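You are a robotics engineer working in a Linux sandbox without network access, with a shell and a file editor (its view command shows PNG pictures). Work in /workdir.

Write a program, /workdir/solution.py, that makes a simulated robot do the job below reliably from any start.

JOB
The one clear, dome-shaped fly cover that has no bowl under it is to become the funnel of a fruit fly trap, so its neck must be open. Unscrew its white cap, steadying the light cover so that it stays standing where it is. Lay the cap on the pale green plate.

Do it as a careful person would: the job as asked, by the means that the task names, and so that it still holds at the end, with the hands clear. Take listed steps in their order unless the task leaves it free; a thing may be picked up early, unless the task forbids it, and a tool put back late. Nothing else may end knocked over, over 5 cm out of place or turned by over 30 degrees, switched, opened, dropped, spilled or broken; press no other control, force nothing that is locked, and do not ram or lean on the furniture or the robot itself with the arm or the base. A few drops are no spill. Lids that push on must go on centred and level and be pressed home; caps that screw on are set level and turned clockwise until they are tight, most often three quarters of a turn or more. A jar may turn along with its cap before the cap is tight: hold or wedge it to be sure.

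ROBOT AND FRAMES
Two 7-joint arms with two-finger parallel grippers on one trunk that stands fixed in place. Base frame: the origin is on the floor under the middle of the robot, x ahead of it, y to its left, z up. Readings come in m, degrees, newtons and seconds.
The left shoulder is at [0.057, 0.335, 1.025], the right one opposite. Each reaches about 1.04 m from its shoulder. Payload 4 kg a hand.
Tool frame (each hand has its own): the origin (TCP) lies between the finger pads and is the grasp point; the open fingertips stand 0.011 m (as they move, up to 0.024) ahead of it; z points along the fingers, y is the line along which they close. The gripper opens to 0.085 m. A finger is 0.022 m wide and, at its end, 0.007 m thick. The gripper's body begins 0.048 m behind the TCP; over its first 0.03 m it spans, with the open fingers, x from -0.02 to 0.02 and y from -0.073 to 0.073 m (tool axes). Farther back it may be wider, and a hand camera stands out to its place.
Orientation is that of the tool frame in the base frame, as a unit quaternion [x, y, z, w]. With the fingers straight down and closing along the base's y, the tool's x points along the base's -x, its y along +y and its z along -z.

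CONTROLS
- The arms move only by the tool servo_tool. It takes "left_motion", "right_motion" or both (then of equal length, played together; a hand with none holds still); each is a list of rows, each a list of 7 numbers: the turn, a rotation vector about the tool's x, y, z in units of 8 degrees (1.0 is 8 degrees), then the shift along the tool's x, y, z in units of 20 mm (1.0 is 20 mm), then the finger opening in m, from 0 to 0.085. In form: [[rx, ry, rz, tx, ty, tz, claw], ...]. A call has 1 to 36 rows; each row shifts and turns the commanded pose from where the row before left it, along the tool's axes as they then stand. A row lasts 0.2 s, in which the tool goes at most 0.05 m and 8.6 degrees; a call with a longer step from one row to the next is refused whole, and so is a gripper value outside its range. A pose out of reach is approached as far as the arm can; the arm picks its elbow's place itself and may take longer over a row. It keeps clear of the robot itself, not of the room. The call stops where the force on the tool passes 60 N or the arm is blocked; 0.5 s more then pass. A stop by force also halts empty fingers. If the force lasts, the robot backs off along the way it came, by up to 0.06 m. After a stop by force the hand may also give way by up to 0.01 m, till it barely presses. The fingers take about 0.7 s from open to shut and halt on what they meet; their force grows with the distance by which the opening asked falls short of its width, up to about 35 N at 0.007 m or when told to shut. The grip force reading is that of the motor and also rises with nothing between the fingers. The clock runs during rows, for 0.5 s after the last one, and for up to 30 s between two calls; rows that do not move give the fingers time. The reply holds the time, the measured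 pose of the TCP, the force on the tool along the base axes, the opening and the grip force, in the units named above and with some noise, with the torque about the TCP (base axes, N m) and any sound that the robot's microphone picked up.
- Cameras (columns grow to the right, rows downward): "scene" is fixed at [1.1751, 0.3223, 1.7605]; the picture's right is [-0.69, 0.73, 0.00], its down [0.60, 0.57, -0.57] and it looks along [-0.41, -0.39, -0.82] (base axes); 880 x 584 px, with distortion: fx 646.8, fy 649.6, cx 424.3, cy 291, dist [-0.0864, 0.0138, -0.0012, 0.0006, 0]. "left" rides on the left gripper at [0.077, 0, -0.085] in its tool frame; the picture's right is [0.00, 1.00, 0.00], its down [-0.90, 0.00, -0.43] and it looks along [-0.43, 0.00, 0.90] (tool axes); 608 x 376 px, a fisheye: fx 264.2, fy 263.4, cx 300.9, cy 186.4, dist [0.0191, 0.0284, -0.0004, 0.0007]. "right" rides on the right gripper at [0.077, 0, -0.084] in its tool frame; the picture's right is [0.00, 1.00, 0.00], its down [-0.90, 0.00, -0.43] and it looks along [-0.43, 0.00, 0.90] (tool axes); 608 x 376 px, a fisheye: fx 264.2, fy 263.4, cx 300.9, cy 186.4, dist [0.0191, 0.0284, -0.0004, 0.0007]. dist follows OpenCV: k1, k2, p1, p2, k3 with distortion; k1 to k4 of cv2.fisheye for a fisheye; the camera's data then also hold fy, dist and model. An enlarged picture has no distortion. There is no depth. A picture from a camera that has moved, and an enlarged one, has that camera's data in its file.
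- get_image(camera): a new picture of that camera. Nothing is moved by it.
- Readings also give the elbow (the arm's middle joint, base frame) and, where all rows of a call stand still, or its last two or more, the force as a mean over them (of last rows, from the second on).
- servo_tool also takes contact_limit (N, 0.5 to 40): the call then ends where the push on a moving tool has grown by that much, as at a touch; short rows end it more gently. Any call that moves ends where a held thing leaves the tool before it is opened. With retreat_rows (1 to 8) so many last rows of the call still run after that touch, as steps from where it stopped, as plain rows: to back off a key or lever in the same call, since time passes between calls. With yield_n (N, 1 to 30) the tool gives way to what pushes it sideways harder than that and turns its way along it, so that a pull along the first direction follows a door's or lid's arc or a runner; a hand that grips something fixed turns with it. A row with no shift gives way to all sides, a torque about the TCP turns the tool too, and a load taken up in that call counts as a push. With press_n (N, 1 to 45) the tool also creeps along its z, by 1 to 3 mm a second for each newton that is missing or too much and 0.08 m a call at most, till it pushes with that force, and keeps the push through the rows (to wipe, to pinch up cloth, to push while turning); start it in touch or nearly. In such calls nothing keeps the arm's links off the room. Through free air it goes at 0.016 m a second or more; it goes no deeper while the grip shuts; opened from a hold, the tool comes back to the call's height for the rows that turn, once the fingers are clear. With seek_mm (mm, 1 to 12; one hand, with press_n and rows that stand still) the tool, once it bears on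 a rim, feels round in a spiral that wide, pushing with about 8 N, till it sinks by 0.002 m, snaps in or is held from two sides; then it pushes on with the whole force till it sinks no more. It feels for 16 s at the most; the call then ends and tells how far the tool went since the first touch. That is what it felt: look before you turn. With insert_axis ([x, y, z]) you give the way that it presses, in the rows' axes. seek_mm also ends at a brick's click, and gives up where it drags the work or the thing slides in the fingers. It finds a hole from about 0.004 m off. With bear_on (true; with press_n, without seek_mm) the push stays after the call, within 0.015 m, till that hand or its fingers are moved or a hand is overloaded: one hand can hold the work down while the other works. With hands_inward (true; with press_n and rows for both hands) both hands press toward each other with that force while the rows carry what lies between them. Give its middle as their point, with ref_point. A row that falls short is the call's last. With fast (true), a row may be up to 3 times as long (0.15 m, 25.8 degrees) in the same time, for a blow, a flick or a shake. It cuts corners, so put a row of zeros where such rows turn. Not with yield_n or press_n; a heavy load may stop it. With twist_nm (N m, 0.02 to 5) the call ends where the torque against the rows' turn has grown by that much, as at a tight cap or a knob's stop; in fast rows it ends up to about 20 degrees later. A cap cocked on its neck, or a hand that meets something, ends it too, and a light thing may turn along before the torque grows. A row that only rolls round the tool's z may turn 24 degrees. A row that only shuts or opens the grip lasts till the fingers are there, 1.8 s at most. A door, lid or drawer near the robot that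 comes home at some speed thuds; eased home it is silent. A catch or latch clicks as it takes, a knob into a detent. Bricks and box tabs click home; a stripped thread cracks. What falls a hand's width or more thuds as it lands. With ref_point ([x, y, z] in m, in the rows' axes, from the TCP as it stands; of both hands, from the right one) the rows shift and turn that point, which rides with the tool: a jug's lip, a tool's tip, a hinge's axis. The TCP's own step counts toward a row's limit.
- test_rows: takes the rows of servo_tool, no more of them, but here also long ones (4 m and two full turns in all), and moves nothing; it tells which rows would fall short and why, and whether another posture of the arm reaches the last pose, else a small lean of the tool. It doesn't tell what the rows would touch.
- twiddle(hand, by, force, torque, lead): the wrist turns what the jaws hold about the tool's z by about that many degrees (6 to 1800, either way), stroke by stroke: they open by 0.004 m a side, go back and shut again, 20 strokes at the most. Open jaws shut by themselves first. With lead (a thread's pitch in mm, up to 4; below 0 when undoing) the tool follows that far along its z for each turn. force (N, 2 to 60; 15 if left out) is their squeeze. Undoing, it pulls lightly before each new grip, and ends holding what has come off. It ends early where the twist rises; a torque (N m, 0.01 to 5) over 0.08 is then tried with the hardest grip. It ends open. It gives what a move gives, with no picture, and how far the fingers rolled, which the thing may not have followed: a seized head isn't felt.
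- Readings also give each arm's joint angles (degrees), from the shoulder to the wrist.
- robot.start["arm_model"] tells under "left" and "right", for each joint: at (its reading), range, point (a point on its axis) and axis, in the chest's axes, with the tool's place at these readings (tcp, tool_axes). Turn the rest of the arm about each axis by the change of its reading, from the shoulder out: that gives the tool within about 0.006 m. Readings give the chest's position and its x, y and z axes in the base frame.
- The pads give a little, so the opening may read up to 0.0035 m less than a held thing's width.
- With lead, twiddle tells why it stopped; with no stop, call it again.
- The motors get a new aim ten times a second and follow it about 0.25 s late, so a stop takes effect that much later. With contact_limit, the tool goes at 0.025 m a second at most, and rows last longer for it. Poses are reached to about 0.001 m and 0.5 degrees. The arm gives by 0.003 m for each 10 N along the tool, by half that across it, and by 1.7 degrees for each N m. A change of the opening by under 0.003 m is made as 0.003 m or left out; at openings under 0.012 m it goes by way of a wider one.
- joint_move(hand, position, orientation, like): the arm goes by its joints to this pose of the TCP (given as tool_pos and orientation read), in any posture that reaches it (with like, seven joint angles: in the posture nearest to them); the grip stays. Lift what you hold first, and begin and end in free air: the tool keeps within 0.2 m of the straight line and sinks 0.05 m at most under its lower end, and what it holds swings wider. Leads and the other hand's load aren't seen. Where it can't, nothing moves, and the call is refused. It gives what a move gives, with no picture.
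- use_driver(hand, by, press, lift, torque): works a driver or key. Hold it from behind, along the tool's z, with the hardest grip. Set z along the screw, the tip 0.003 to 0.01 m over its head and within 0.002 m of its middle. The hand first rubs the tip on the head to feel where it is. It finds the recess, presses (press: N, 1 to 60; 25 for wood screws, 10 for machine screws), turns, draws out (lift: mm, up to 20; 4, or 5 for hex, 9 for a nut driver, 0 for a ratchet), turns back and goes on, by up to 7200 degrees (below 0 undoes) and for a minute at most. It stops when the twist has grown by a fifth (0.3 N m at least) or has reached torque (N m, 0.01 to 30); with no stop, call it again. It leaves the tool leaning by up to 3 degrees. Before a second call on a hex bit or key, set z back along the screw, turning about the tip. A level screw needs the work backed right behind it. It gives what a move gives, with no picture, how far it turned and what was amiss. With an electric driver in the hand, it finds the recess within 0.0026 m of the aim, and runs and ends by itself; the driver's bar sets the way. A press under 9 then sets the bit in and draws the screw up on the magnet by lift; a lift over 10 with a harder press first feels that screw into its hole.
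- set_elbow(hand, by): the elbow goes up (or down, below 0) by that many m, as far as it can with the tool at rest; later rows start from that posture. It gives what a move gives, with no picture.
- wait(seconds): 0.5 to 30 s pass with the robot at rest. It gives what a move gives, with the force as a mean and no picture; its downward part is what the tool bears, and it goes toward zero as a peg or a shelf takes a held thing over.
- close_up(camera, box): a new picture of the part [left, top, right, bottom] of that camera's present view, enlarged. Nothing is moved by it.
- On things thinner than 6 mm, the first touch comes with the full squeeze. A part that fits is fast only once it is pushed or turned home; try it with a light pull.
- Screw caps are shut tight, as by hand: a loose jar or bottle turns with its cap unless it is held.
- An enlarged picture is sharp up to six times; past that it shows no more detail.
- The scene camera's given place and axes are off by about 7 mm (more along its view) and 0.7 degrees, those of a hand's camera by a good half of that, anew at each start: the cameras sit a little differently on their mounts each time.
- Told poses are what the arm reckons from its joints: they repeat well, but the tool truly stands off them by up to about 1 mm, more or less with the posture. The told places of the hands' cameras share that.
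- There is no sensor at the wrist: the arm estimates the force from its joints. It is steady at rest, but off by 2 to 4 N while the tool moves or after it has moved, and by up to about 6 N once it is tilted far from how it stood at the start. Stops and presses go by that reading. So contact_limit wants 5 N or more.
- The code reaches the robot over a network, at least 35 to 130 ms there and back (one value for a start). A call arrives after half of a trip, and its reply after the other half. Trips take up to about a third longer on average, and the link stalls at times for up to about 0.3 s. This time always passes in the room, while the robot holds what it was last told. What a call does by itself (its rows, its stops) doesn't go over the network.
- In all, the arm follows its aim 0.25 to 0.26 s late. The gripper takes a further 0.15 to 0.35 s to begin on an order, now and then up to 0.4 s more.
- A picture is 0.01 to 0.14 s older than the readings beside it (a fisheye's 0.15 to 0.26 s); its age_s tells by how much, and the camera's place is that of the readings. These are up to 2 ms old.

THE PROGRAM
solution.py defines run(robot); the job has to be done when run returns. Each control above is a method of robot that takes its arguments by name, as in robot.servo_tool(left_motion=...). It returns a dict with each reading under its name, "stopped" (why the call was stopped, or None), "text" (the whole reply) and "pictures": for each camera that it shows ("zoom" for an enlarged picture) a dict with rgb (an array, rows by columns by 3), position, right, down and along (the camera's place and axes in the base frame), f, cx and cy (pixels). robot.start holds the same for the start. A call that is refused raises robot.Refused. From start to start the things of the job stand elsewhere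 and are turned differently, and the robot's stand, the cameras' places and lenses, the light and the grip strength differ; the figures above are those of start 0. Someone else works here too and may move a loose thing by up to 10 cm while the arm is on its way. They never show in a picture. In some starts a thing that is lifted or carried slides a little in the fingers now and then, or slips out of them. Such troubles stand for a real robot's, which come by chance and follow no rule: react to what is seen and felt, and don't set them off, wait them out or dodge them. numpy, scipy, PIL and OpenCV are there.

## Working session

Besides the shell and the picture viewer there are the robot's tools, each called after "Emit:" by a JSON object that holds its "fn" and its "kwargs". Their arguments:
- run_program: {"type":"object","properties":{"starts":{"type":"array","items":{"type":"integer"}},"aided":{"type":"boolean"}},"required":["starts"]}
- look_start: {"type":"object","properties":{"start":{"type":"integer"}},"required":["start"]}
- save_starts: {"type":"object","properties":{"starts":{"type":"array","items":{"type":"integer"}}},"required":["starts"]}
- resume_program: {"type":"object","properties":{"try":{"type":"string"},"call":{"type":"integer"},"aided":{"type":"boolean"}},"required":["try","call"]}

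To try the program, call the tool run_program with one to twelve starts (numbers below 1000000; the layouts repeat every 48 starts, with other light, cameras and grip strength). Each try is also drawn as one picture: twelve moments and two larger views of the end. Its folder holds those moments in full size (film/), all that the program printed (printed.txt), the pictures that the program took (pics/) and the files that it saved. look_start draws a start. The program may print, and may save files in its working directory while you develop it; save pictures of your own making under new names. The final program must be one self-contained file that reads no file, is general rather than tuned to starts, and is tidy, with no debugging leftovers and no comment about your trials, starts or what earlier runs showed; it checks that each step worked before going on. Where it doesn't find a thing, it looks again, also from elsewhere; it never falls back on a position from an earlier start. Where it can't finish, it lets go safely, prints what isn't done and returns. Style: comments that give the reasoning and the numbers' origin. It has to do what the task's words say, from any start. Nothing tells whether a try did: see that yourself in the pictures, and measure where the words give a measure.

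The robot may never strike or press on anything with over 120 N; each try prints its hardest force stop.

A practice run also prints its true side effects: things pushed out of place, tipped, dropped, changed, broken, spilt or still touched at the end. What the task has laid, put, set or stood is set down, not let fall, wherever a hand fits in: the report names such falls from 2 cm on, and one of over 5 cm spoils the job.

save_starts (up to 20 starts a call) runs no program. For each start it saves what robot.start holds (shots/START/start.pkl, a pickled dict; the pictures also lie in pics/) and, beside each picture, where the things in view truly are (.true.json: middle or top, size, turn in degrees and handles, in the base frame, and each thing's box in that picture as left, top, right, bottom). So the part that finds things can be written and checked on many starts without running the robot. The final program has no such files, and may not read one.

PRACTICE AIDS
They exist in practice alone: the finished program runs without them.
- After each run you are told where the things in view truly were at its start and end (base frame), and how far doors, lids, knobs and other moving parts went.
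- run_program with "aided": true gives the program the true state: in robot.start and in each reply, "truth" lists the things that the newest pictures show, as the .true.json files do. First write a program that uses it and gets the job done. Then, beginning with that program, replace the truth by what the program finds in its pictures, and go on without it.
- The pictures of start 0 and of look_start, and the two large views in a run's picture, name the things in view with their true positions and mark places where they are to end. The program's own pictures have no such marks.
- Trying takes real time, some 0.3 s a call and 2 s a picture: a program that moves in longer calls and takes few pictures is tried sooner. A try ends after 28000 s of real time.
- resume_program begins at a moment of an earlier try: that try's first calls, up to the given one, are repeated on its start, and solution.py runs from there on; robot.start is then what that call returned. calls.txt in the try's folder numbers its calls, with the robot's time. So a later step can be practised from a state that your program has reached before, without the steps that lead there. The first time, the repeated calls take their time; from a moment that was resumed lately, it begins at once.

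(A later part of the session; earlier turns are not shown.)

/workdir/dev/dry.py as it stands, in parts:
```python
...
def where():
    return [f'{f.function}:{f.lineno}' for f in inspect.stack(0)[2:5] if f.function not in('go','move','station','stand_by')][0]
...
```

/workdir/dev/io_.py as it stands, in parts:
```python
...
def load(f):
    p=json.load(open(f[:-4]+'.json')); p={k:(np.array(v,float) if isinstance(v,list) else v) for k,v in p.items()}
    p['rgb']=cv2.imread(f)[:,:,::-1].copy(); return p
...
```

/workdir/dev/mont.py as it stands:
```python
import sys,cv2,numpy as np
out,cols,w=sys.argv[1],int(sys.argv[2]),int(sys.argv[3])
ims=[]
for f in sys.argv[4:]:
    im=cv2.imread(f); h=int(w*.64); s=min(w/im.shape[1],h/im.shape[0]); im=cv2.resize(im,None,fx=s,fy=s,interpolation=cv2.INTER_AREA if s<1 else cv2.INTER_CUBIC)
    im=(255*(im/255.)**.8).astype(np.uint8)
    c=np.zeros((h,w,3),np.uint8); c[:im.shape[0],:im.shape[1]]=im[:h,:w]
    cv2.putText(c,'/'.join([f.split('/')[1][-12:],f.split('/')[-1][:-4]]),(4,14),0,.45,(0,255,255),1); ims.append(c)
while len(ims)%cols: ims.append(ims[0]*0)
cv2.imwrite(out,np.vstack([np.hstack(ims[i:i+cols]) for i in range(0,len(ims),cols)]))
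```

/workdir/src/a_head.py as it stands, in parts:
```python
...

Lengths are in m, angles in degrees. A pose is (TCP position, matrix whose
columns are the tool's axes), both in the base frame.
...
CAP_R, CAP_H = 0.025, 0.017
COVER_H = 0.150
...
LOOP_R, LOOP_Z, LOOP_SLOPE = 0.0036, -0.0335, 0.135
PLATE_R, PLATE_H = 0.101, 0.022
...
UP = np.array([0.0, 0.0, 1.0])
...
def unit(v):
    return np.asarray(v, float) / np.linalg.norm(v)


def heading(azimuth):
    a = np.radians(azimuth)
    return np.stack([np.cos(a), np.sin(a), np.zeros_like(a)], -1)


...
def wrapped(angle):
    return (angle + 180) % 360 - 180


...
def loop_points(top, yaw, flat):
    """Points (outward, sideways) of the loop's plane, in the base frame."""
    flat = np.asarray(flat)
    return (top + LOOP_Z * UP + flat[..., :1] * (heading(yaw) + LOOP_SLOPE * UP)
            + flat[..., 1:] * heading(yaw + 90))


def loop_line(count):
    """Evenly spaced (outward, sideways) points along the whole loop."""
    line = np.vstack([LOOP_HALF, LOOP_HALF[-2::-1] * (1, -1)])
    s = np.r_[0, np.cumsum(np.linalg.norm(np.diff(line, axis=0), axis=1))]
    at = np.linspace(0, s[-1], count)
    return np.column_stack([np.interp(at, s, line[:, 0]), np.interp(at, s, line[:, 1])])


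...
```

View /workdir/dev/v.jpg

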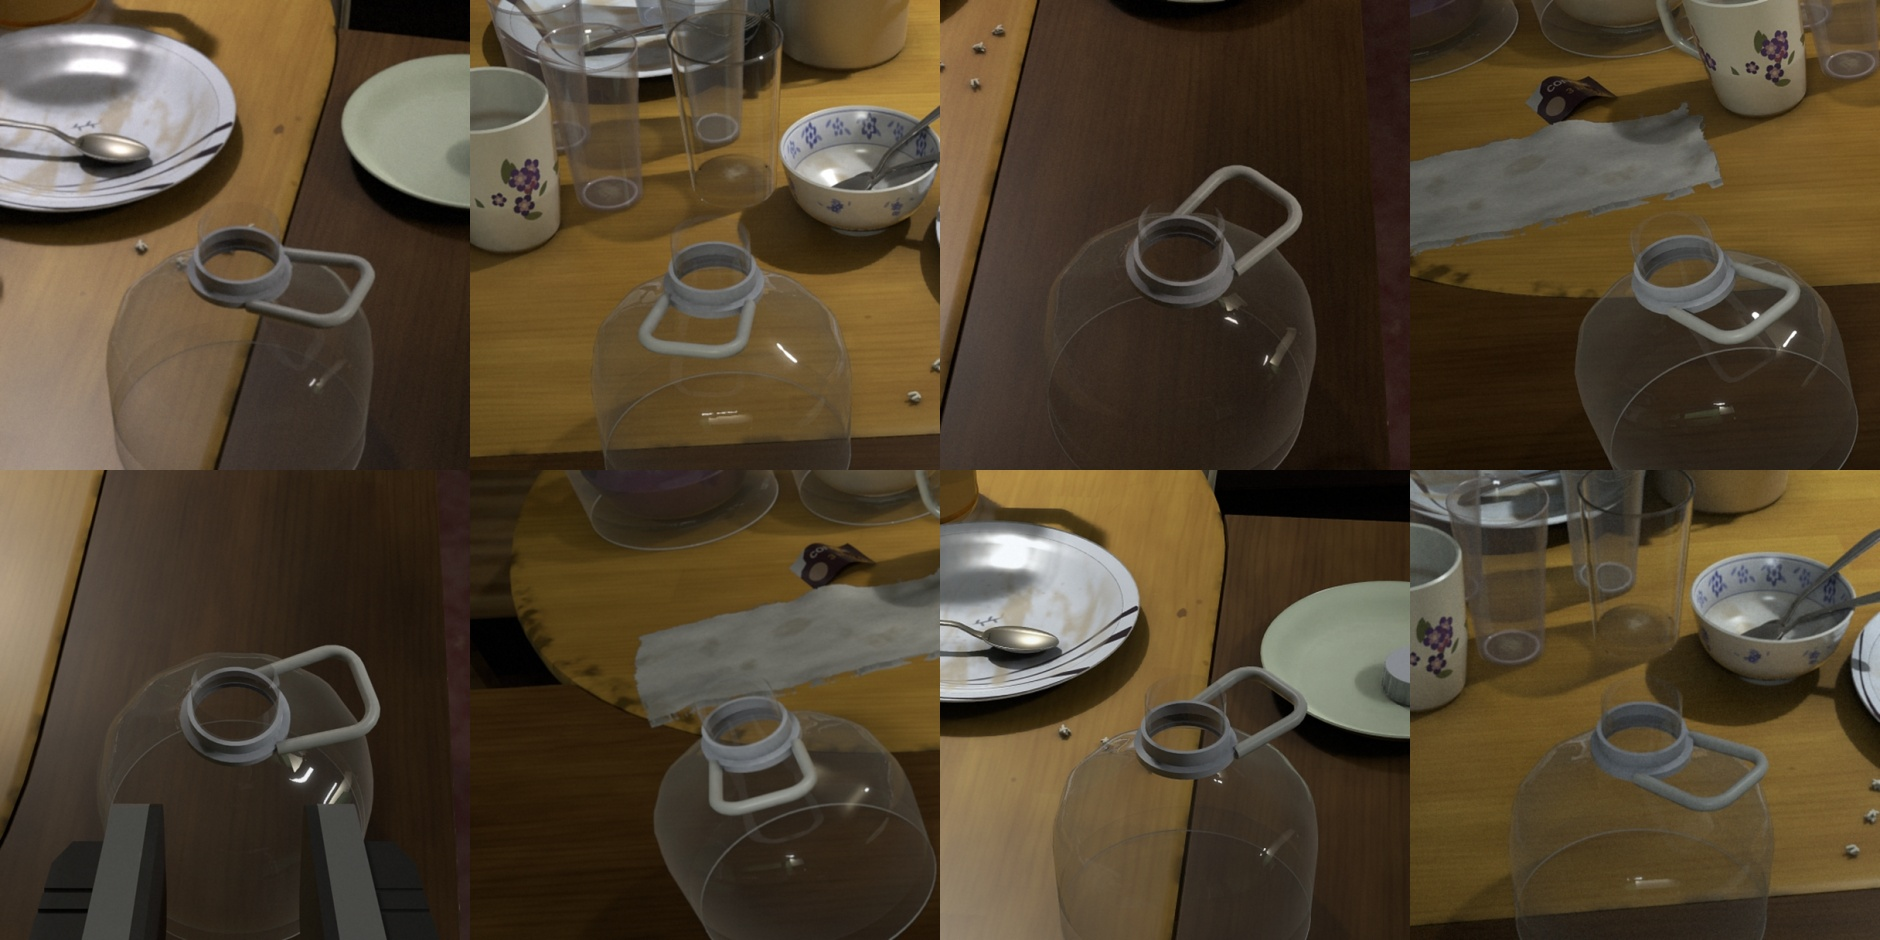

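```bash
cd /workdir && cat > src/b_vision.py <<'EOF'
# ---------------------------------------------------------------- pictures

def project(pic, points):
    """Pixel places of base-frame points, by the lens model that comes with the picture."""
    d = np.asarray(points) - pic["position"]
    x, y, z = d @ pic["right"], d @ pic["down"], d @ pic["along"]
    k = pic.get("dist")
    if pic.get("model") == "fisheye":
        r = np.hypot(x, y) + 1e-12
        t = np.arctan2(r, z)
        t = t * np.polyval([*k[::-1], 1], t * t)
        a, b = x / r * t, y / r * t
    else:
        z = np.maximum(z, 0.6 * np.hypot(x, y) + 1e-9)      # keeps what is far aside out of the picture
        a, b = x / z, y / z
        if k is not None:
            r2 = a * a + b * b
            g = np.polyval([k[4], k[1], k[0], 1], r2)
            a, b = (a * g + 2 * k[2] * a * b + k[3] * (r2 + 2 * a * a),
                    b * g + 2 * k[3] * a * b + k[2] * (r2 + 2 * b * b))
    return np.stack([pic["cx"] + pic["f"] * a, pic["cy"] + pic.get("fy", pic["f"]) * b], -1)


def in_view(pic, points):
    pixel = project(pic, points)
    return np.all((pixel > 1) & (pixel < np.array(pic["rgb"].shape[1::-1]) - 2), axis=-1)


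def footprint(pic, point):
    """Width of a pixel at a point."""
    return np.linalg.norm(point - pic["position"]) / pic["f"]


def shades(pic, points, blur):
    """Log colours at a grid of points. In logs, edges are as strong in shade as in light."""
    middle = points[tuple(np.array(points.shape[:2]) // 2)]
    image = cv2.GaussianBlur(pic["rgb"].astype(np.float32), (0, 0), max(0.6, blur / footprint(pic, middle)))
    pixel = project(pic, points).astype(np.float32)
    return np.log(cv2.remap(image, pixel, None, cv2.INTER_LINEAR, borderMode=cv2.BORDER_REPLICATE) + 12)


def circle(centre, radii, count=90):
    """Level rings round a centre: one row per azimuth, one column per radius."""
    return centre + heading(np.arange(count) * 360 / count)[:, None] * np.atleast_1d(radii)[:, None]


def edge_field(image):
    """Doubled-angle direction of the edges, length near 1 from a contrast of 3 % a cell on.

    Doubling drops the sign, as a white thing is darker than glare and lighter than wood.
    """
    g = cv2.Sobel(image, -1, 1, 0, scale=0.125) + 1j * cv2.Sobel(image, -1, 0, 1, scale=0.125)
    return (g * g).mean(-1) / ((np.abs(g) ** 2).mean(-1) + 0.015 ** 2)


def rings(pic, centre, span, radius, count=8):
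    """Best places for a level circle within the span round a centre, as (share of its edge seen, place)."""
    cell = radius / 16
    steps = np.arange(-int(span / cell) - 20, int(span / cell) + 21) * cell
    grid = centre + np.stack([*np.meshgrid(steps, steps), np.zeros((len(steps),) * 2)], -1)
    field = edge_field(shades(pic, grid, 0.5 * cell)) * in_view(pic, grid)
    z = np.arange(-19, 20) + 1j * np.arange(-19, 20)[:, None]
    weight = np.exp(-0.5 * ((np.abs(z) - 16) / 0.8) ** 2)
    kernel = weight / weight.sum() * np.exp(2j * np.angle(z))
    score = sum(cv2.filter2D(part(field), -1, part(kernel)) for part in (np.real, np.imag))
    peak = (score == ndimage.maximum_filter(score, 5)) & (np.linalg.norm(grid - centre, axis=-1) <= span)
    order = np.argsort(-score[peak])[:count]
    return list(zip(score[peak][order], grid[peak][order]))


def fit_ring(pic, centre, radius):
    """Fit a circle to the edges near a guess. Returns its centre, its size over the true one,
    and the share of it that lies on an edge."""
    size, blur = radius, max(0.008 * radius, 0.6 * footprint(pic, centre))
    for band in (0.12 * radius, 0.06 * radius):
        radii = size + np.linspace(-1, 1, 41) * (band + 2 * blur)
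        points = circle(centre, radii)
        image = ndimage.gaussian_filter1d(shades(pic, points, blur), 0.7, axis=0, mode="wrap")
        edge = np.linalg.norm(np.gradient(image, radii, axis=1), axis=-1) * blur
        nearness = np.exp(-0.5 * ((radii - size) / band) ** 2)
        best = np.argmax(edge * nearness * (edge == ndimage.maximum_filter1d(edge, 3, axis=1)), axis=1)
        rows = np.arange(len(best))
        found = points[rows, best]
        weight = (edge[rows, best] > 0.012) * in_view(pic, found)
        tolerance = 0.012 * radius + 0.5 * blur
        fit = least_squares(lambda c: weight * (np.hypot(*(found[:, :2] - c[:2]).T) - c[2]) / tolerance,
                            [*centre[:2], size], loss="cauchy", x_scale=radius)
        centre, size = np.r_[fit.x[:2], centre[2]], fit.x[2]
    return centre, size / radius, np.mean(weight * (np.abs(fit.fun) < 1.5))


def tint(pic, points):
    """Median brightness, red over green and blue over green (logs), and the spread of the brightness."""
    r, g, b = shades(pic, points, 0.001).reshape(-1, 3).T
    return np.median(g), np.median(r - g), np.median(b - g), np.median(np.abs(g - np.median(g)))
EOF
cat > dev/v0.py <<'EOF'
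import pickle,json,numpy as np,sys,glob,time
exec(open('src/a_head.py').read()); exec(open('src/b_vision.py').read())
np.set_printoptions(precision=3,suppress=True,linewidth=190)
def truth(i):
    t=json.load(open(f'shots/{i}/pics/000_scene.true.json'))
    return {x['name']:x for x in t['things']}
def start(i): return pickle.load(open(f'shots/{i}/start.pkl','rb'))
def tops(t):
    top=np.r_[t['dip bowl cover']['centre'][:2],.9]
    return top,t['dip bowl cover']['yaw'],np.r_[t['green side plate']['centre'][:2],.75]
def log(r):
    L=pickle.load(open(r+'/log.pkl','rb'))
    for e in L: e['pic']['rgb']=cv2.imdecode(e['png'],1)[:,:,::-1]
    return L
EOF
cat > dev/v1.py <<'EOF'
exec(open('dev/v0.py').read())
for i in range(48):
    pic=start(i)['pictures']['scene']; top,yaw,plate=tops(truth(i)); t0=time.time()
    out=[]
    for P,R in ((top,CAP_R),(plate+PLATE_H*UP,PLATE_R)):
        c=rings(pic,np.array([.85,0,P[2]]),.65,R)
        good=[x for x in c if np.linalg.norm(x[1]-P)<.035]; bad=[x for x in c if np.linalg.norm(x[1]-P)>.035+R*.5]
        s=''
        for x in good[:1]+bad[:1]:
            cc,sz,sh=fit_ring(pic,x[1],R); tt=tint(pic,circle(cc,np.linspace(.2,.8,4)*R,24))
            s+=' %.2f sz%.2f sh%.2f %s e%.0f |'%(x[0],sz,sh,np.round(tt,2),np.linalg.norm(cc-P)*1e3)
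        out.append(s)
    print(i,*out,sep='\n   ' if 0 else '')
print(time.time()-t0)
EOF
python dev/v1.py
```

```text
0 0.87 sz1.02 sh0.92 [ 5.13 -0.01  0.02  0.01] e16 | 0.52 sz1.04 sh0.70 [ 4.42  0.12 -0.15  0.08] e52 | 0.94 sz1.02 sh1.00 [ 5.29 -0.04 -0.13  0.03] e17 | 0.40 sz0.98 sh0.53 [ 4.08  0.3  -0.07  0.06] e876 |
1 0.95 sz1.02 sh1.00 [4.96 0.01 0.   0.01] e9 | 0.85 sz1.03 sh1.00 [4.87 0.02 0.   0.01] e671 | 0.95 sz1.00 sh1.00 [ 5.1  -0.02 -0.15  0.02] e6 | 0.45 sz0.97 sh0.51 [ 4.1   0.2  -0.22  0.13] e292 |
2 0.88 sz1.04 sh1.00 [ 5.12  0.03 -0.02  0.  ] e25 | 0.79 sz1.07 sh0.98 [ 5.05  0.03 -0.02  0.01] e705 | 0.93 sz1.03 sh1.00 [ 5.27 -0.   -0.17  0.03] e18 | 0.57 sz1.00 sh0.59 [ 4.25  0.22 -0.27  0.13] e336 |
3 0.94 sz1.05 sh0.99 [ 4.76  0.07 -0.02  0.02] e18 | 0.60 sz1.00 sh0.97 [ 4.26  0.17 -0.14  0.06] e52 | 0.93 sz1.01 sh1.00 [ 5.08  0.04 -0.15  0.03] e11 | 0.35 sz0.98 sh0.48 [ 3.84  0.3  -0.31  0.05] e476 |
4 0.97 sz1.05 sh1.00 [4.97 0.   0.   0.  ] e22 | 0.57 sz1.03 sh0.83 [ 4.18  0.13 -0.18  0.24] e61 | 0.88 sz1.02 sh0.97 [ 5.39 -0.01 -0.09  0.06] e13 | 0.42 sz0.94 sh0.59 [ 3.8   0.38 -0.09  0.04] e772 |
5 0.92 sz1.03 sh1.00 [ 5.06 -0.08  0.07  0.01] e9 | 0.86 sz1.04 sh0.97 [ 5.07 -0.08  0.07  0.01] e498 | 0.95 sz1.01 sh1.00 [ 5.27 -0.11 -0.08  0.03] e6 | 0.60 sz0.99 sh0.52 [4.02 0.07 0.07 0.11] e951 |
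6 0.97 sz1.01 sh1.00 [ 5.2  -0.03 -0.    0.01] e17 | 0.44 sz1.04 sh0.83 [ 4.36 -0.   -0.03  0.04] e600 | 0.95 sz1.01 sh1.00 [ 5.3  -0.06 -0.14  0.03] e15 | 0.36 sz0.96 sh0.49 [ 3.95  0.31 -0.11  0.05] e912 |
7 0.94 sz1.00 sh1.00 [ 5.26  0.01 -0.01  0.01] e9 | 0.45 sz1.04 sh0.73 [ 4.27  0.04 -0.04  0.04] e504 | 0.93 sz0.99 sh1.00 [ 5.21 -0.02 -0.14  0.03] e12 | 0.35 sz1.01 sh0.61 [ 4.19  0.35 -0.09  0.05] e398 |
8 0.86 sz1.03 sh1.00 [ 5.06 -0.03  0.01  0.01] e4 | 0.86 sz1.04 sh0.96 [ 5.07 -0.02  0.03  0.01] e486 | 0.96 sz1.00 sh1.00 [ 5.27 -0.06 -0.14  0.02] e10 | 0.44 sz0.99 sh0.62 [ 5.41 -0.01 -0.    0.12] e311 |
9 0.87 sz1.00 sh1.00 [ 4.93 -0.05  0.04  0.03] e18 | 0.49 sz1.00 sh0.87 [ 4.18 -0.06  0.    0.14] e96 | 0.95 sz1.00 sh1.00 [ 5.33 -0.08 -0.1   0.02] e22 | 0.53 sz1.03 sh0.47 [ 4.27  0.13 -0.17  0.1 ] e522 |
10 0.59 sz1.01 sh0.97 [ 4.63 -0.02  0.02  0.01] e17 | 0.79 sz1.02 sh1.00 [ 4.93 -0.02  0.03  0.01] e614 | 0.95 sz1.01 sh1.00 [ 5.2  -0.05 -0.12  0.03] e15 | 0.55 sz0.99 sh0.69 [ 5.19  0.05 -0.04  0.1 ] e492 |
11 0.94 sz1.02 sh1.00 [ 5.15 -0.03  0.04  0.01] e13 | 0.66 sz1.01 sh0.88 [ 4.58  0.07 -0.08  0.03] e54 | 0.94 sz1.02 sh1.00 [ 5.27 -0.06 -0.1   0.02] e17 | 0.39 sz1.02 sh0.49 [ 5.45 -0.03  0.03  0.1 ] e385 |
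12 0.89 sz1.04 sh0.96 [ 5.01 -0.06  0.05  0.02] e15 | 0.80 sz1.05 sh1.00 [ 5.1  -0.06  0.05  0.01] e600 | 0.97 sz1.02 sh1.00 [ 5.23 -0.1  -0.1   0.02] e14 | 0.61 sz1.00 sh0.59 [ 4.15  0.12 -0.21  0.16] e291 |
13 0.91 sz1.03 sh0.99 [ 4.68 -0.04  0.03  0.04] e17 | 0.81 sz1.04 sh1.00 [ 4.96 -0.04  0.06  0.01] e653 | 0.94 sz1.01 sh1.00 [ 5.16 -0.07 -0.11  0.02] e10 | 0.60 sz1.02 sh0.50 [ 3.98  0.14 -0.2   0.16] e416 |
14 0.97 sz1.03 sh1.00 [ 5.03 -0.03  0.03  0.01] e17 | 0.82 sz1.05 sh0.96 [ 4.96 -0.03  0.04  0.01] e640 | 0.93 sz1.01 sh1.00 [ 5.2  -0.06 -0.11  0.03] e11 | 0.46 sz0.97 sh0.61 [ 4.72 -0.01 -0.05  0.12] e894 |
15 0.93 sz1.03 sh0.99 [ 5.07 -0.02  0.02  0.  ] e7 | 0.66 sz0.99 sh0.81 [ 4.39  0.09 -0.16  0.24] e67 | 0.96 sz1.00 sh1.00 [ 5.3  -0.05 -0.12  0.03] e6 | 0.49 sz0.98 sh0.49 [ 5.04  0.02 -0.06  0.28] e423 |
16 0.85 sz1.03 sh0.97 [5.22 0.   0.   0.  ] e12 | 0.61 sz1.02 sh0.83 [ 4.55  0.12 -0.18  0.25] e48 | 0.93 sz1.01 sh0.94 [ 5.39 -0.03 -0.13  0.03] e15 | 0.52 sz0.99 sh0.47 [ 5.45  0.01 -0.01  0.11] e283 |
17 0.74 sz1.02 sh0.86 [ 5.2   0.01 -0.    0.  ] e24 | 0.59 sz0.92 sh0.80 [ 4.74  0.05 -0.11  0.32] e215 | 0.85 sz1.03 sh0.86 [ 5.35 -0.02 -0.15  0.03] e28 | 0.39 sz0.98 sh0.39 [ 5.38  0.02 -0.02  0.1 ] e327 |
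18 0.88 sz1.03 sh1.00 [ 4.81  0.   -0.01  0.01] e13 | 0.79 sz1.05 sh1.00 [ 4.95  0.   -0.    0.01] e493 | 0.95 sz1.01 sh1.00 [ 5.2  -0.03 -0.15  0.02] e9 | 0.42 sz1.00 sh0.58 [ 5.32  0.01 -0.03  0.13] e339 |
19 0.85 sz1.02 sh1.00 [ 5.1  -0.02  0.03  0.01] e13 | 0.47 sz0.93 sh0.80 [ 4.8   0.03 -0.08  0.29] e378 | 0.96 sz1.02 sh1.00 [ 5.27 -0.05 -0.12  0.02] e17 | 0.41 sz0.97 sh0.47 [ 3.16  0.29 -0.07  0.41] e353 |
20 0.94 sz1.00 sh1.00 [ 5.26 -0.06  0.03  0.01] e10 | 0.49 sz1.01 sh0.83 [ 4.53  0.05 -0.09  0.04] e48 | 0.95 sz1.01 sh1.00 [ 5.34 -0.1  -0.11  0.03] e8 | 0.34 sz0.99 sh0.68 [ 4.32  0.28 -0.04  0.05] e510 |
21 0.95 sz1.01 sh1.00 [ 5.22 -0.01  0.02  0.01] e4 | 0.42 sz1.01 sh0.97 [ 3.04  0.4  -0.13  0.05] e316 | 0.97 sz1.01 sh0.98 [ 5.26 -0.04 -0.11  0.03] e4 | 0.47 sz1.01 sh0.32 [ 4.61  0.09 -0.09  0.07] e560 |
22 0.90 sz1.03 sh1.00 [ 5.06 -0.02  0.01  0.01] e17 | 0.74 sz1.02 sh0.99 [ 4.99 -0.02  0.01  0.01] e646 | 0.96 sz1.01 sh1.00 [ 5.18 -0.05 -0.14  0.02] e14 | 0.45 sz0.99 sh0.60 [ 2.7   0.09 -0.09  0.09] e371 |
23 0.92 sz1.01 sh1.00 [5.06 0.01 0.   0.01] e11 | 0.45 sz1.04 sh0.80 [ 4.19  0.28 -0.64  0.06] e435 | 0.97 sz1.01 sh1.00 [ 5.26 -0.02 -0.13  0.03] e13 | 0.46 sz0.97 sh0.49 [ 5.32  0.03 -0.01  0.22] e302 |
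24 0.93 sz0.99 sh1.00 [ 5.44  0.02 -0.03  0.  ] e10 | 0.48 sz0.96 sh0.78 [ 4.45  0.25 -0.59  0.08] e314 | 0.97 sz1.00 sh1.00 [ 5.37 -0.02 -0.16  0.04] e18 | 0.47 sz0.98 sh0.46 [ 5.35  0.01 -0.04  0.23] e320 |
25 0.92 sz1.02 sh1.00 [ 5.29 -0.02  0.01  0.01] e8 | 0.41 sz0.95 sh0.70 [ 4.42  0.23 -0.06  0.05] e55 | 0.96 sz1.01 sh1.00 [ 5.35 -0.05 -0.12  0.02] e15 | 0.36 sz0.95 sh0.34 [5.53 0.   0.   0.05] e339 |
26 0.97 sz1.03 sh1.00 [ 5.21  0.01 -0.    0.01] e16 | 0.57 sz0.99 sh0.80 [ 4.41  0.12 -0.18  0.09] e50 | 0.86 sz1.01 sh0.88 [ 5.54 -0.01 -0.1   0.03] e11 | 0.45 sz0.98 sh0.57 [ 4.04  0.39 -0.08  0.04] e740 |
27 0.91 sz1.03 sh1.00 [ 5.08  0.01 -0.01  0.01] e5 | 0.88 sz1.05 sh1.00 [ 5.11  0.03 -0.02  0.01] e585 | 0.93 sz1.01 sh1.00 [ 5.25 -0.02 -0.16  0.02] e5 | 0.50 sz0.97 sh0.42 [ 4.15  0.22 -0.28  0.09] e312 |
28 0.55 sz1.04 sh0.90 [ 4.63  0.01 -0.04  0.01] e13 | 0.69 sz1.03 sh0.94 [ 5.04  0.   -0.    0.01] e601 | 0.98 sz0.99 sh1.00 [ 5.26 -0.04 -0.15  0.02] e9 | 0.42 sz1.03 sh0.44 [ 4.    0.2  -0.28  0.09] e385 |
29 0.91 sz1.04 sh0.96 [ 4.75 -0.01  0.03  0.02] e16 | 0.86 sz1.06 sh0.99 [4.94 0.   0.06 0.01] e556 | 0.93 sz1.01 sh1.00 [ 5.19 -0.04 -0.1   0.03] e7 | 0.42 sz0.95 sh0.54 [ 4.71  0.02 -0.02  0.12] e764 |
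30 0.90 sz1.00 sh0.99 [ 5.15 -0.02  0.05  0.01] e20 | 0.61 sz1.01 sh0.96 [ 4.53  0.11 -0.16  0.07] e341 | 0.96 sz1.00 sh1.00 [ 5.29 -0.06 -0.1   0.02] e15 | 0.43 sz0.99 sh0.50 [ 5.16  0.02 -0.04  0.25] e429 |
31 0.98 sz1.01 sh1.00 [ 5.42 -0.02  0.02  0.02] e9 | 0.55 sz1.02 sh0.83 [ 4.92  0.04 -0.04  0.05] e55 | 0.96 sz1.01 sh1.00 [ 5.4  -0.05 -0.12  0.03] e7 | 0.35 sz1.01 sh0.57 [ 4.35  0.33 -0.05  0.05] e719 |
32 0.96 sz1.03 sh0.98 [ 5.02 -0.03  0.04  0.01] e12 | 0.87 sz1.04 sh1.00 [ 4.98 -0.03  0.03  0.01] e585 | 0.94 sz1.01 sh1.00 [ 5.16 -0.07 -0.11  0.02] e13 | 0.52 sz0.98 sh0.47 [ 4.19  0.12 -0.18  0.18] e313 |
33 0.94 sz1.04 sh1.00 [ 5.06 -0.04  0.05  0.02] e8 | 0.79 sz1.06 sh0.99 [ 5.12 -0.04  0.08  0.01] e648 | 0.93 sz1.02 sh1.00 [ 5.35 -0.08 -0.09  0.02] e12 | 0.57 sz1.02 sh0.52 [ 4.19  0.12 -0.16  0.16] e291 |
34 0.88 sz1.02 sh1.00 [ 4.9  -0.04  0.03  0.04] e15 | 0.42 sz1.02 sh0.93 [ 4.4   0.26 -0.08  0.02] e447 | 0.94 sz1.02 sh1.00 [ 5.2  -0.06 -0.11  0.02] e15 | 0.36 sz0.99 sh0.68 [ 4.19  0.33 -0.07  0.05] e458 |
35 0.87 sz1.00 sh1.00 [ 5.21  0.02 -0.01  0.  ] e8 | 0.48 sz0.98 sh0.86 [ 4.42  0.2  -0.26  0.06] e90 | 0.97 sz0.99 sh1.00 [ 5.38 -0.01 -0.17  0.03] e19 | 0.40 sz0.98 sh0.50 [ 5.49  0.02 -0.03  0.1 ] e314 |
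36 0.89 sz1.03 sh1.00 [ 4.96  0.04 -0.02  0.01] e20 | 0.81 sz1.04 sh0.98 [ 4.97  0.05 -0.03  0.01] e491 | 0.94 sz1.01 sh1.00 [ 5.19  0.01 -0.18  0.03] e19 | 0.44 sz0.99 sh0.70 [ 4.01  0.26 -0.33  0.14] e478 |
37 0.95 sz1.04 sh0.98 [ 5.01 -0.04  0.03  0.  ] e11 | 0.85 sz1.05 sh1.00 [ 4.99 -0.04  0.02  0.01] e554 | 0.95 sz1.01 sh1.00 [ 5.22 -0.07 -0.12  0.03] e13 | 0.51 sz0.98 sh0.52 [ 4.09  0.17 -0.28  0.09] e432 |
38 0.95 sz1.04 sh0.97 [ 4.89 -0.01 -0.02  0.03] e14 | 0.54 sz1.00 sh0.92 [ 4.51  0.06 -0.11  0.11] e66 | 0.90 sz0.99 sh1.00 [ 5.23 -0.04 -0.15  0.02] e21 | 0.37 sz1.01 sh0.54 [ 4.18  0.33 -0.1   0.04] e641 |
39 0.78 sz1.07 sh1.00 [ 4.88 -0.02  0.03  0.01] e541 | 0.94 sz1.03 sh1.00 [ 5.11 -0.05 -0.13  0.03] e20 | 0.52 sz0.98 sh0.56 [ 3.85  0.21 -0.31  0.05] e497 |
40 0.89 sz1.00 sh1.00 [ 5.01  0.01 -0.01  0.01] e3 | 0.48 sz1.00 sh0.88 [ 2.98  0.11 -0.05  0.02] e533 | 0.96 sz1.00 sh1.00 [ 5.17 -0.02 -0.15  0.02] e7 | 0.41 sz1.09 sh0.40 [ 5.29  0.01 -0.03  0.12] e340 |
41 0.92 sz1.01 sh1.00 [ 5.09  0.02 -0.    0.01] e7 | 0.56 sz1.01 sh0.90 [ 4.22  0.2  -0.27  0.03] e60 | 0.96 sz1.01 sh1.00 [ 5.32 -0.01 -0.14  0.03] e10 | 0.44 sz0.99 sh0.62 [ 4.16  0.23 -0.25  0.09] e346 |
42 0.89 sz1.01 sh1.00 [ 5.15 -0.01 -0.    0.01] e11 | 0.49 sz1.02 sh0.74 [ 5.41  0.01 -0.01  0.16] e514 | 0.97 sz1.00 sh1.00 [ 5.31 -0.04 -0.13  0.04] e21 | 0.52 sz0.99 sh0.44 [ 4.77  0.06 -0.09  0.06] e798 |
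43 0.92 sz1.02 sh0.98 [ 4.98 -0.02  0.03  0.02] e5 | 0.83 sz1.03 sh1.00 [ 5.01 -0.01  0.03  0.02] e518 | 0.94 sz1.00 sh1.00 [ 5.29 -0.05 -0.11  0.03] e5 | 0.51 sz1.01 sh0.61 [ 4.54  0.2  -0.43  0.16] e664 |
44 0.93 sz1.05 sh0.98 [ 4.89 -0.03  0.03  0.02] e19 | 0.76 sz1.06 sh0.99 [ 5.07 -0.03  0.04  0.01] e579 | 0.95 sz1.01 sh1.00 [ 5.27 -0.07 -0.11  0.03] e14 | 0.42 sz1.03 sh0.64 [ 3.8   0.33 -0.05  0.08] e589 |
45 0.89 sz1.03 sh0.94 [ 5.07 -0.02  0.02  0.01] e10 | 0.67 sz0.97 sh0.72 [ 4.19  0.22 -0.62  0.46] e48 | 0.97 sz1.00 sh1.00 [ 5.27 -0.05 -0.12  0.02] e5 | 0.51 sz1.02 sh0.50 [ 4.06  0.21 -0.3   0.06] e294 |
46 0.88 sz1.04 sh1.00 [ 4.56  0.02 -0.02  0.03] e10 | 0.78 sz1.05 sh1.00 [ 4.81  0.02 -0.01  0.02] e568 | 0.94 sz1.01 sh1.00 [ 5.02 -0.02 -0.16  0.03] e8 | 0.43 sz1.02 sh0.51 [ 3.79  0.21 -0.28  0.12] e562 |
47 0.92 sz1.05 sh0.96 [ 5.18 -0.04  0.04  0.01] e10 | 0.70 sz1.05 sh0.98 [ 5.16 -0.05  0.07  0.01] e671 | 0.94 sz1.02 sh1.00 [ 5.42 -0.08 -0.09  0.02] e7 | 0.45 sz1.02 sh0.47 [ 5.24 -0.01 -0.01  0.16] e452 |
0.6937501430511475
```

```bash
cd /workdir && python dev/mont.py dev/v.jpg 2 900 shots/39/pics/000_scene.png shots/28/pics/000_scene.png shots/10/pics/000_scene.png shots/5/pics/000_scene.png shots/33/pics/000_scene.png shots/39/pics/000_left.png
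```

```text
(no output)
```

View /workdir/dev/v.jpg

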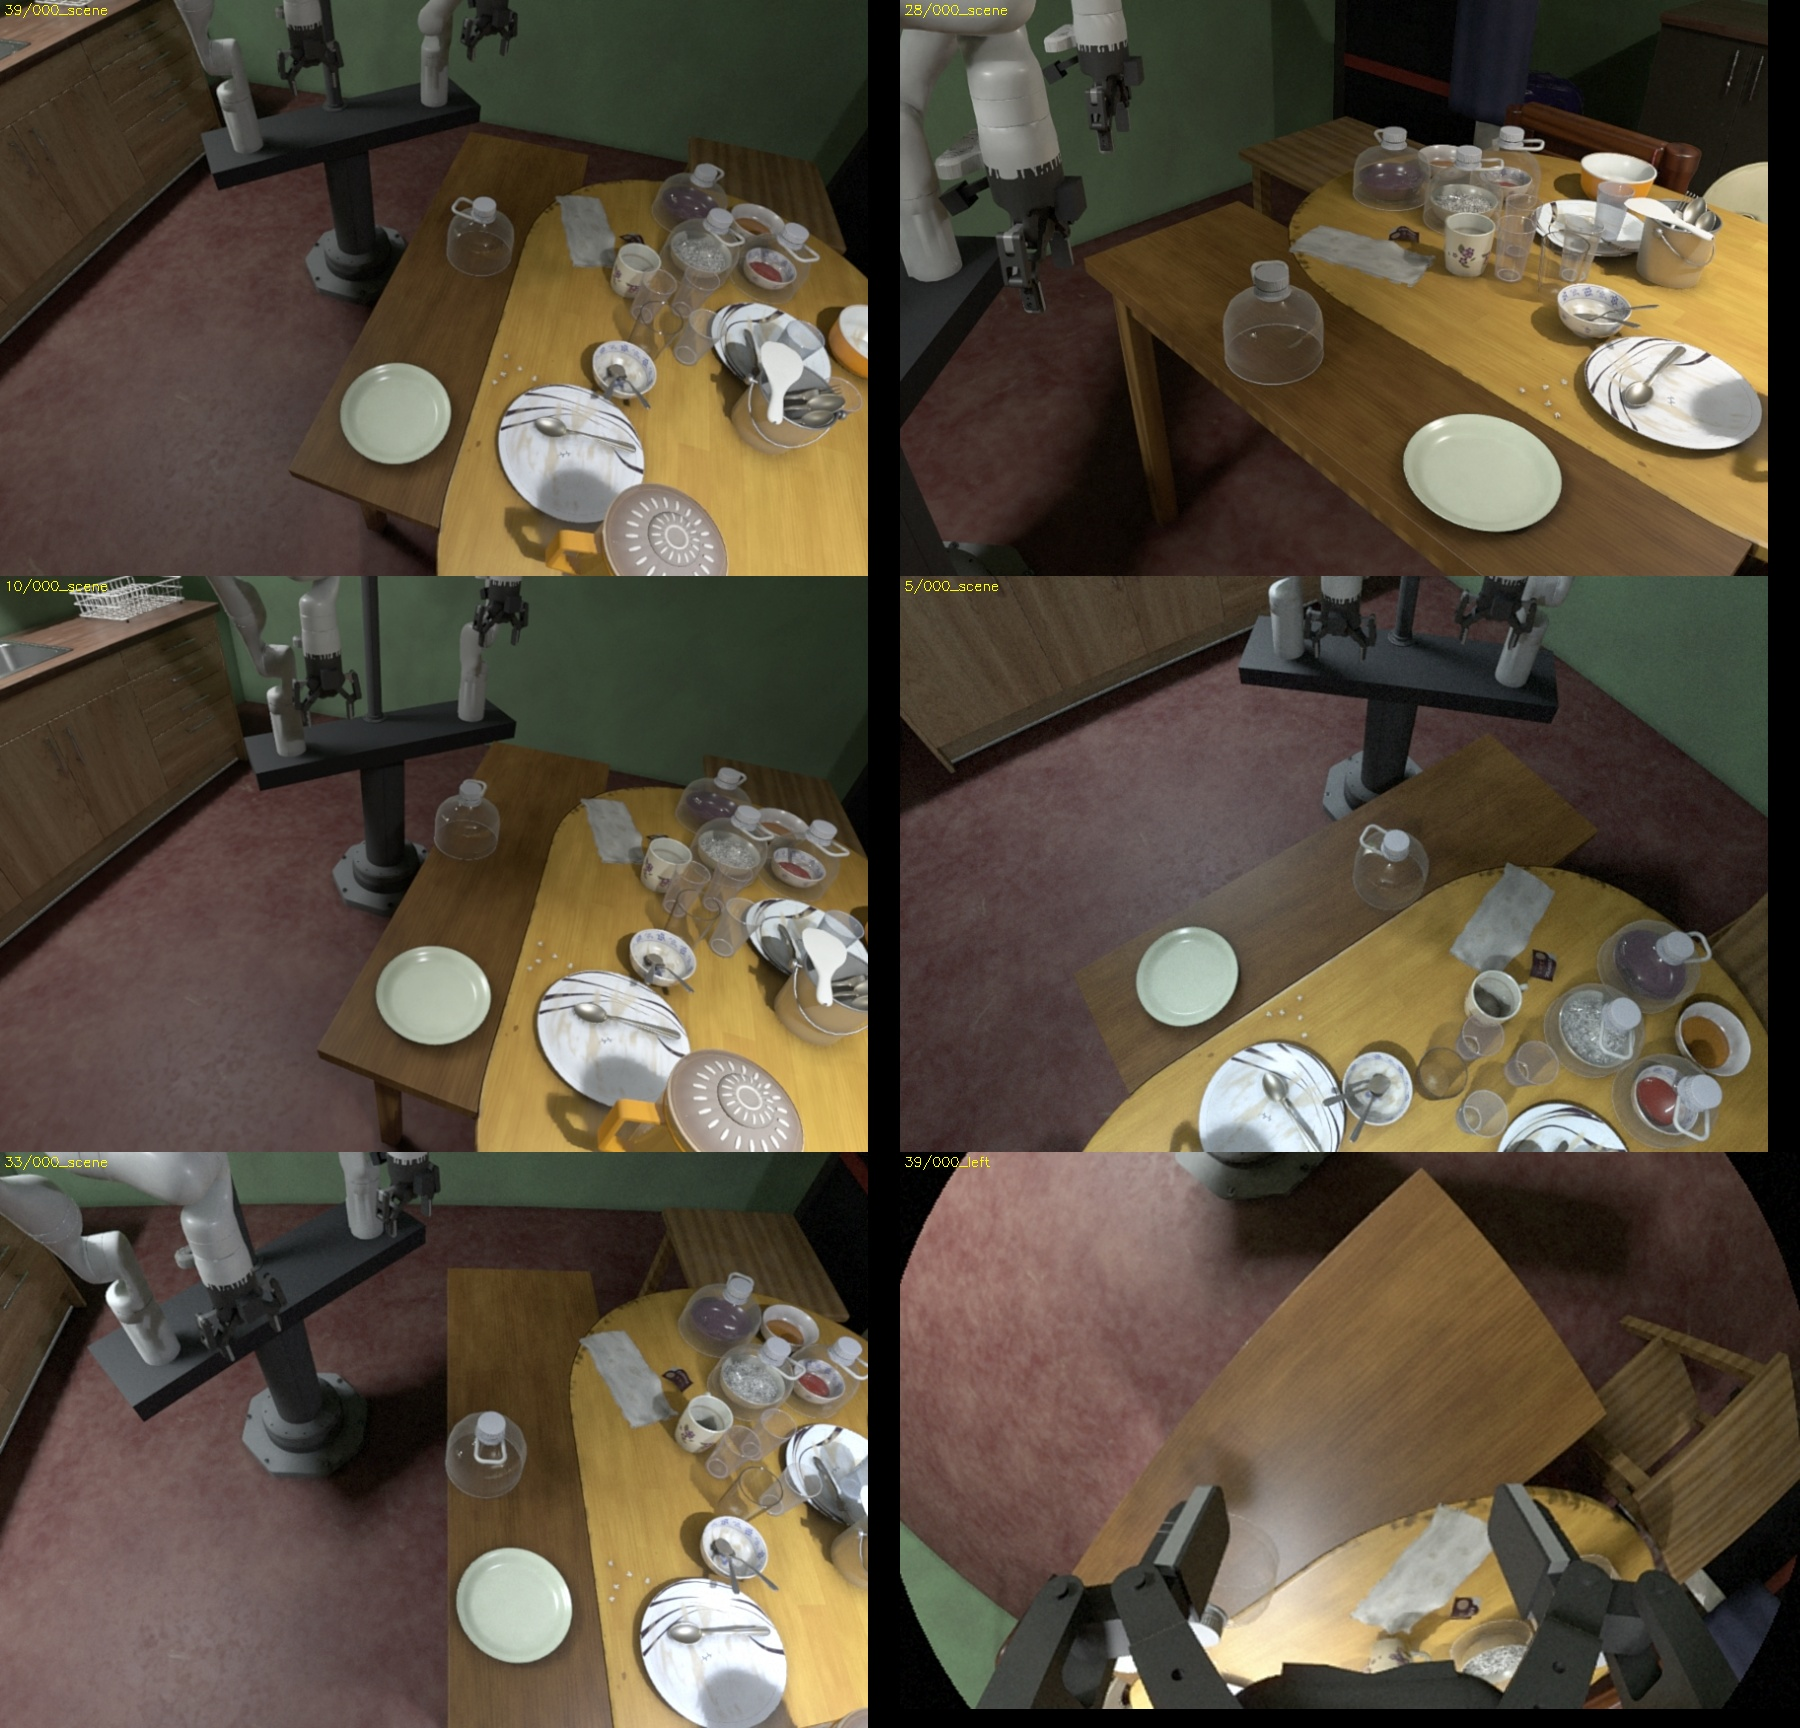

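```bash
cd /workdir && cat >> src/b_vision.py <<'EOF'


def hidden_by_cap(pic, top, points):
    """Whether the lines of sight to points below the cap pass through it or its collar."""
    rays = points - pic["position"]
    heights = top[2] - np.linspace(0, 0.036, 5)
    crossings = pic["position"] + rays[..., None, :] * ((heights - pic["position"][2]) / rays[..., 2:])[..., None]
    return np.linalg.norm((crossings - top)[..., :2], axis=-1).min(-1) < CAP_R + 0.004


def bowl_sign(pic, top):
    """How far the hue seen through a cover's wall lies from that of the table round it."""
    def hues(points):
        colours = shades(pic, points, 0.002)[in_view(pic, points) & ~hidden_by_cap(pic, top, points)]
        return colours[:, [0, 2]] - colours[:, [1]] - tint(pic, circle(top, (0.005, 0.015)))[1:3]
    inside = hues(circle(top + (0.025 - COVER_H) * UP, np.linspace(0.015, 0.045, 4), 36))
    outside = hues(circle(top - COVER_H * UP, (0.09, 0.11), 36))
    if min(len(inside), len(outside)) < 20:
        return np.inf
    # The wall's haze leaves a half or more of the table's colour.
    misfit = np.linalg.norm(inside[:, None, None] - outside[:, None] * np.array([[0.5], [0.7], [0.9]]), axis=-1)
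    return np.median(np.percentile(misfit.min(-1), 25, axis=1))


def loop_scores(pic, top, yaws):
    """For each yaw, the share of the loop's two edges that is seen; hidden stretches count a third."""
    cell = 0.0008
    steps = np.arange(-110, 111) * cell
    centre = top + LOOP_Z * UP
    view = unit(centre - pic["position"])
    across = unit(np.cross(view, UP))
    axes = np.array([across, np.cross(view, across)])
    grid = centre + np.stack(np.meshgrid(steps, steps), -1) @ axes
    field = edge_field(shades(pic, grid, 0.6 * cell)) * in_view(pic, grid)
    tube = np.array([loop_points(top, yaw, loop_line(40)) for yaw in yaws])
    rays = tube - pic["position"]
    scale = np.linalg.norm(centre - pic["position"]) / (rays @ view)
    middle = (rays * scale[..., None]) @ axes.T @ (1, 1j)
    normal = 1j * np.gradient(middle, axis=1)
    normal /= np.abs(normal)
    seen = 0
    for side in (1, -1):
        at = (middle + side * LOOP_R * scale * normal - steps[0] * (1 + 1j)) / cell
        seen += np.real(ndimage.map_coordinates(field, [at.imag, at.real], order=1) * np.conj(normal) ** 2) / 2
    return np.where(hidden_by_cap(pic, top, tube), 0.33, seen).mean(1)
EOF
cat > dev/v2.py <<'EOF'
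exec(open('dev/v0.py').read())
G=[];B=[];Y=[]
for i in range(48):
    pic=start(i)['pictures']['scene']; top,yaw,plate=tops(truth(i))
    for s,p in rings(pic,np.array([.85,0.1,.9]),.8,CAP_R,10):
        c,sz,sh=fit_ring(pic,p,CAP_R); t=tint(pic,circle(c,np.linspace(.2,.8,4)*CAP_R,24))
        if s<.45 or sh<.8 or max(abs(t[1]),abs(t[2]))>.13 or t[3]>.07: continue
        e=np.linalg.norm(c-top); b=bowl_sign(pic,c); ys=np.arange(-180,180,2.); ls=loop_scores(pic,c,ys)
        row=(i,round(s,2),round(b,2),round(ls.max(),2),round(t[0],2),round(e*1e3))
        if e<.042: G.append(row); Y.append(round(wrapped(ys[ls.argmax()]-yaw)))
        else: B.append(row)
print(len(G),Y); print(sorted(G,key=lambda r:-r[2])[:10]); print(sorted(G,key=lambda r:r[3])[:6]); print(len(B),sorted(B,key=lambda r:r[2])[:40])
EOF
python dev/v2.py 2>&1 | sed 's/np.float[36][24]//g'
```

```text
49 [2, 1, 1, -2, 1, -1, -3, 3, 0, -2, -3, -2, 0, -1, 0, -3, 5, 0, 2, 1, 1, 2, 1, -3, -1, 0, 0, 0, 2, 2, 1, 1, 0, -1, 1, 0, 4, 1, 3, -3, 0, -2, -2, -1, 0, 1, 3, 0, 0]
[(35, (0.87), (0.09), (0.73), (5.21), 8), (30, (0.9), (0.07), (0.81), (5.15), 20), (0, (0.87), (0.06), (0.79), (5.13), 16), (33, (0.94), (0.06), (0.92), (5.06), 8), (43, (0.92), (0.06), (0.88), (4.98), 5), (8, (0.86), (0.05), (0.84), (5.06), 4), (10, (0.59), (0.05), (0.55), (4.63), 17), (12, (0.89), (0.05), (0.73), (5.01), 15), (13, (0.91), (0.05), (0.95), (4.68), 17), (15, (0.93), (0.05), (0.89), (5.07), 7)]
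[(28, (0.55), (0.05), (0.41), (4.63), 13), (28, (0.54), (0.05), (0.42), (4.63), 10), (10, (0.59), (0.05), (0.55), (4.63), 17), (42, (0.89), (0.02), (0.59), (5.15), 11), (17, (0.74), (0.05), (0.64), (5.2), 24), (31, (0.98), (0.01), (0.67), (5.42), 9)]
108 [(2, (0.79), (0.01), (0.66), (5.05), 705), (10, (0.79), (0.01), (0.76), (4.93), 614), (12, (0.8), (0.01), (0.72), (5.1), 600), (13, (0.81), (0.01), (0.81), (4.96), 653), (15, (0.54), (0.01), (0.73), (5.02), 595), (18, (0.79), (0.01), (0.75), (4.95), 493), (22, (0.74), (0.01), (0.82), (4.99), 646), (31, (0.55), (0.01), (0.24), (4.92), 55), (33, (0.79), (0.01), (0.64), (5.12), 648), (37, (0.85), (0.01), (0.87), (4.99), 554), (39, (0.78), (0.01), (0.77), (4.88), 541), (39, (0.61), (0.01), (0.43), (5.23), 651), (43, (0.83), (0.01), (0.51), (5.01), 518), (44, (0.76), (0.01), (0.84), (5.07), 579), (45, (0.62), (0.01), (0.73), (5.09), 551), (46, (0.78), (0.01), (0.75), (4.81), 568), (0, (0.46), (0.02), (0.26), (3.08), 724), (8, (0.86), (0.02), (0.85), (5.07), 486), (11, (0.66), (0.02), (0.25), (4.58), 54), (11, (0.45), (0.02), (0.22), (3.13), 579), (32, (0.87), (0.02), (0.81), (4.98), 585), (40, (0.48), (0.02), (0.26), (2.98), 533), (44, (0.63), (0.02), (0.4), (5.4), 712), (47, (0.7), (0.02), (0.78), (5.16), 671), (3, (0.85), (0.03), (0.81), (4.87), 573), (14, (0.82), (0.03), (0.82), (4.96), 640), (20, (0.49), (0.03), (0.18), (4.53), 48), (28, (0.69), (0.03), (0.74), (5.04), 601), (2, (0.59), (0.04), (0.39), (5.4), 727), (9, (0.47), (0.04), (0.26), (2.99), 440), (11, (0.52), (0.04), (0.2), (2.97), 491), (11, (0.46), (0.04), (0.33), (2.98), 481), (28, (0.75), (0.04), (0.82), (5.08), 764), (36, (0.81), (0.04), (0.85), (4.97), 491), (46, (0.66), (0.04), (0.38), (5.17), 723), (47, (0.72), (0.04), (0.85), (5.2), 834), (0, (0.45), (0.05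), (0.26), (3.03), 615), (1, (0.85), (0.05), (0.83), (4.87), 671), (11, (0.48), (0.05), (0.25), (2.93), 451), (29, (0.86), (0.05), (0.72), (4.94), 556)]
```

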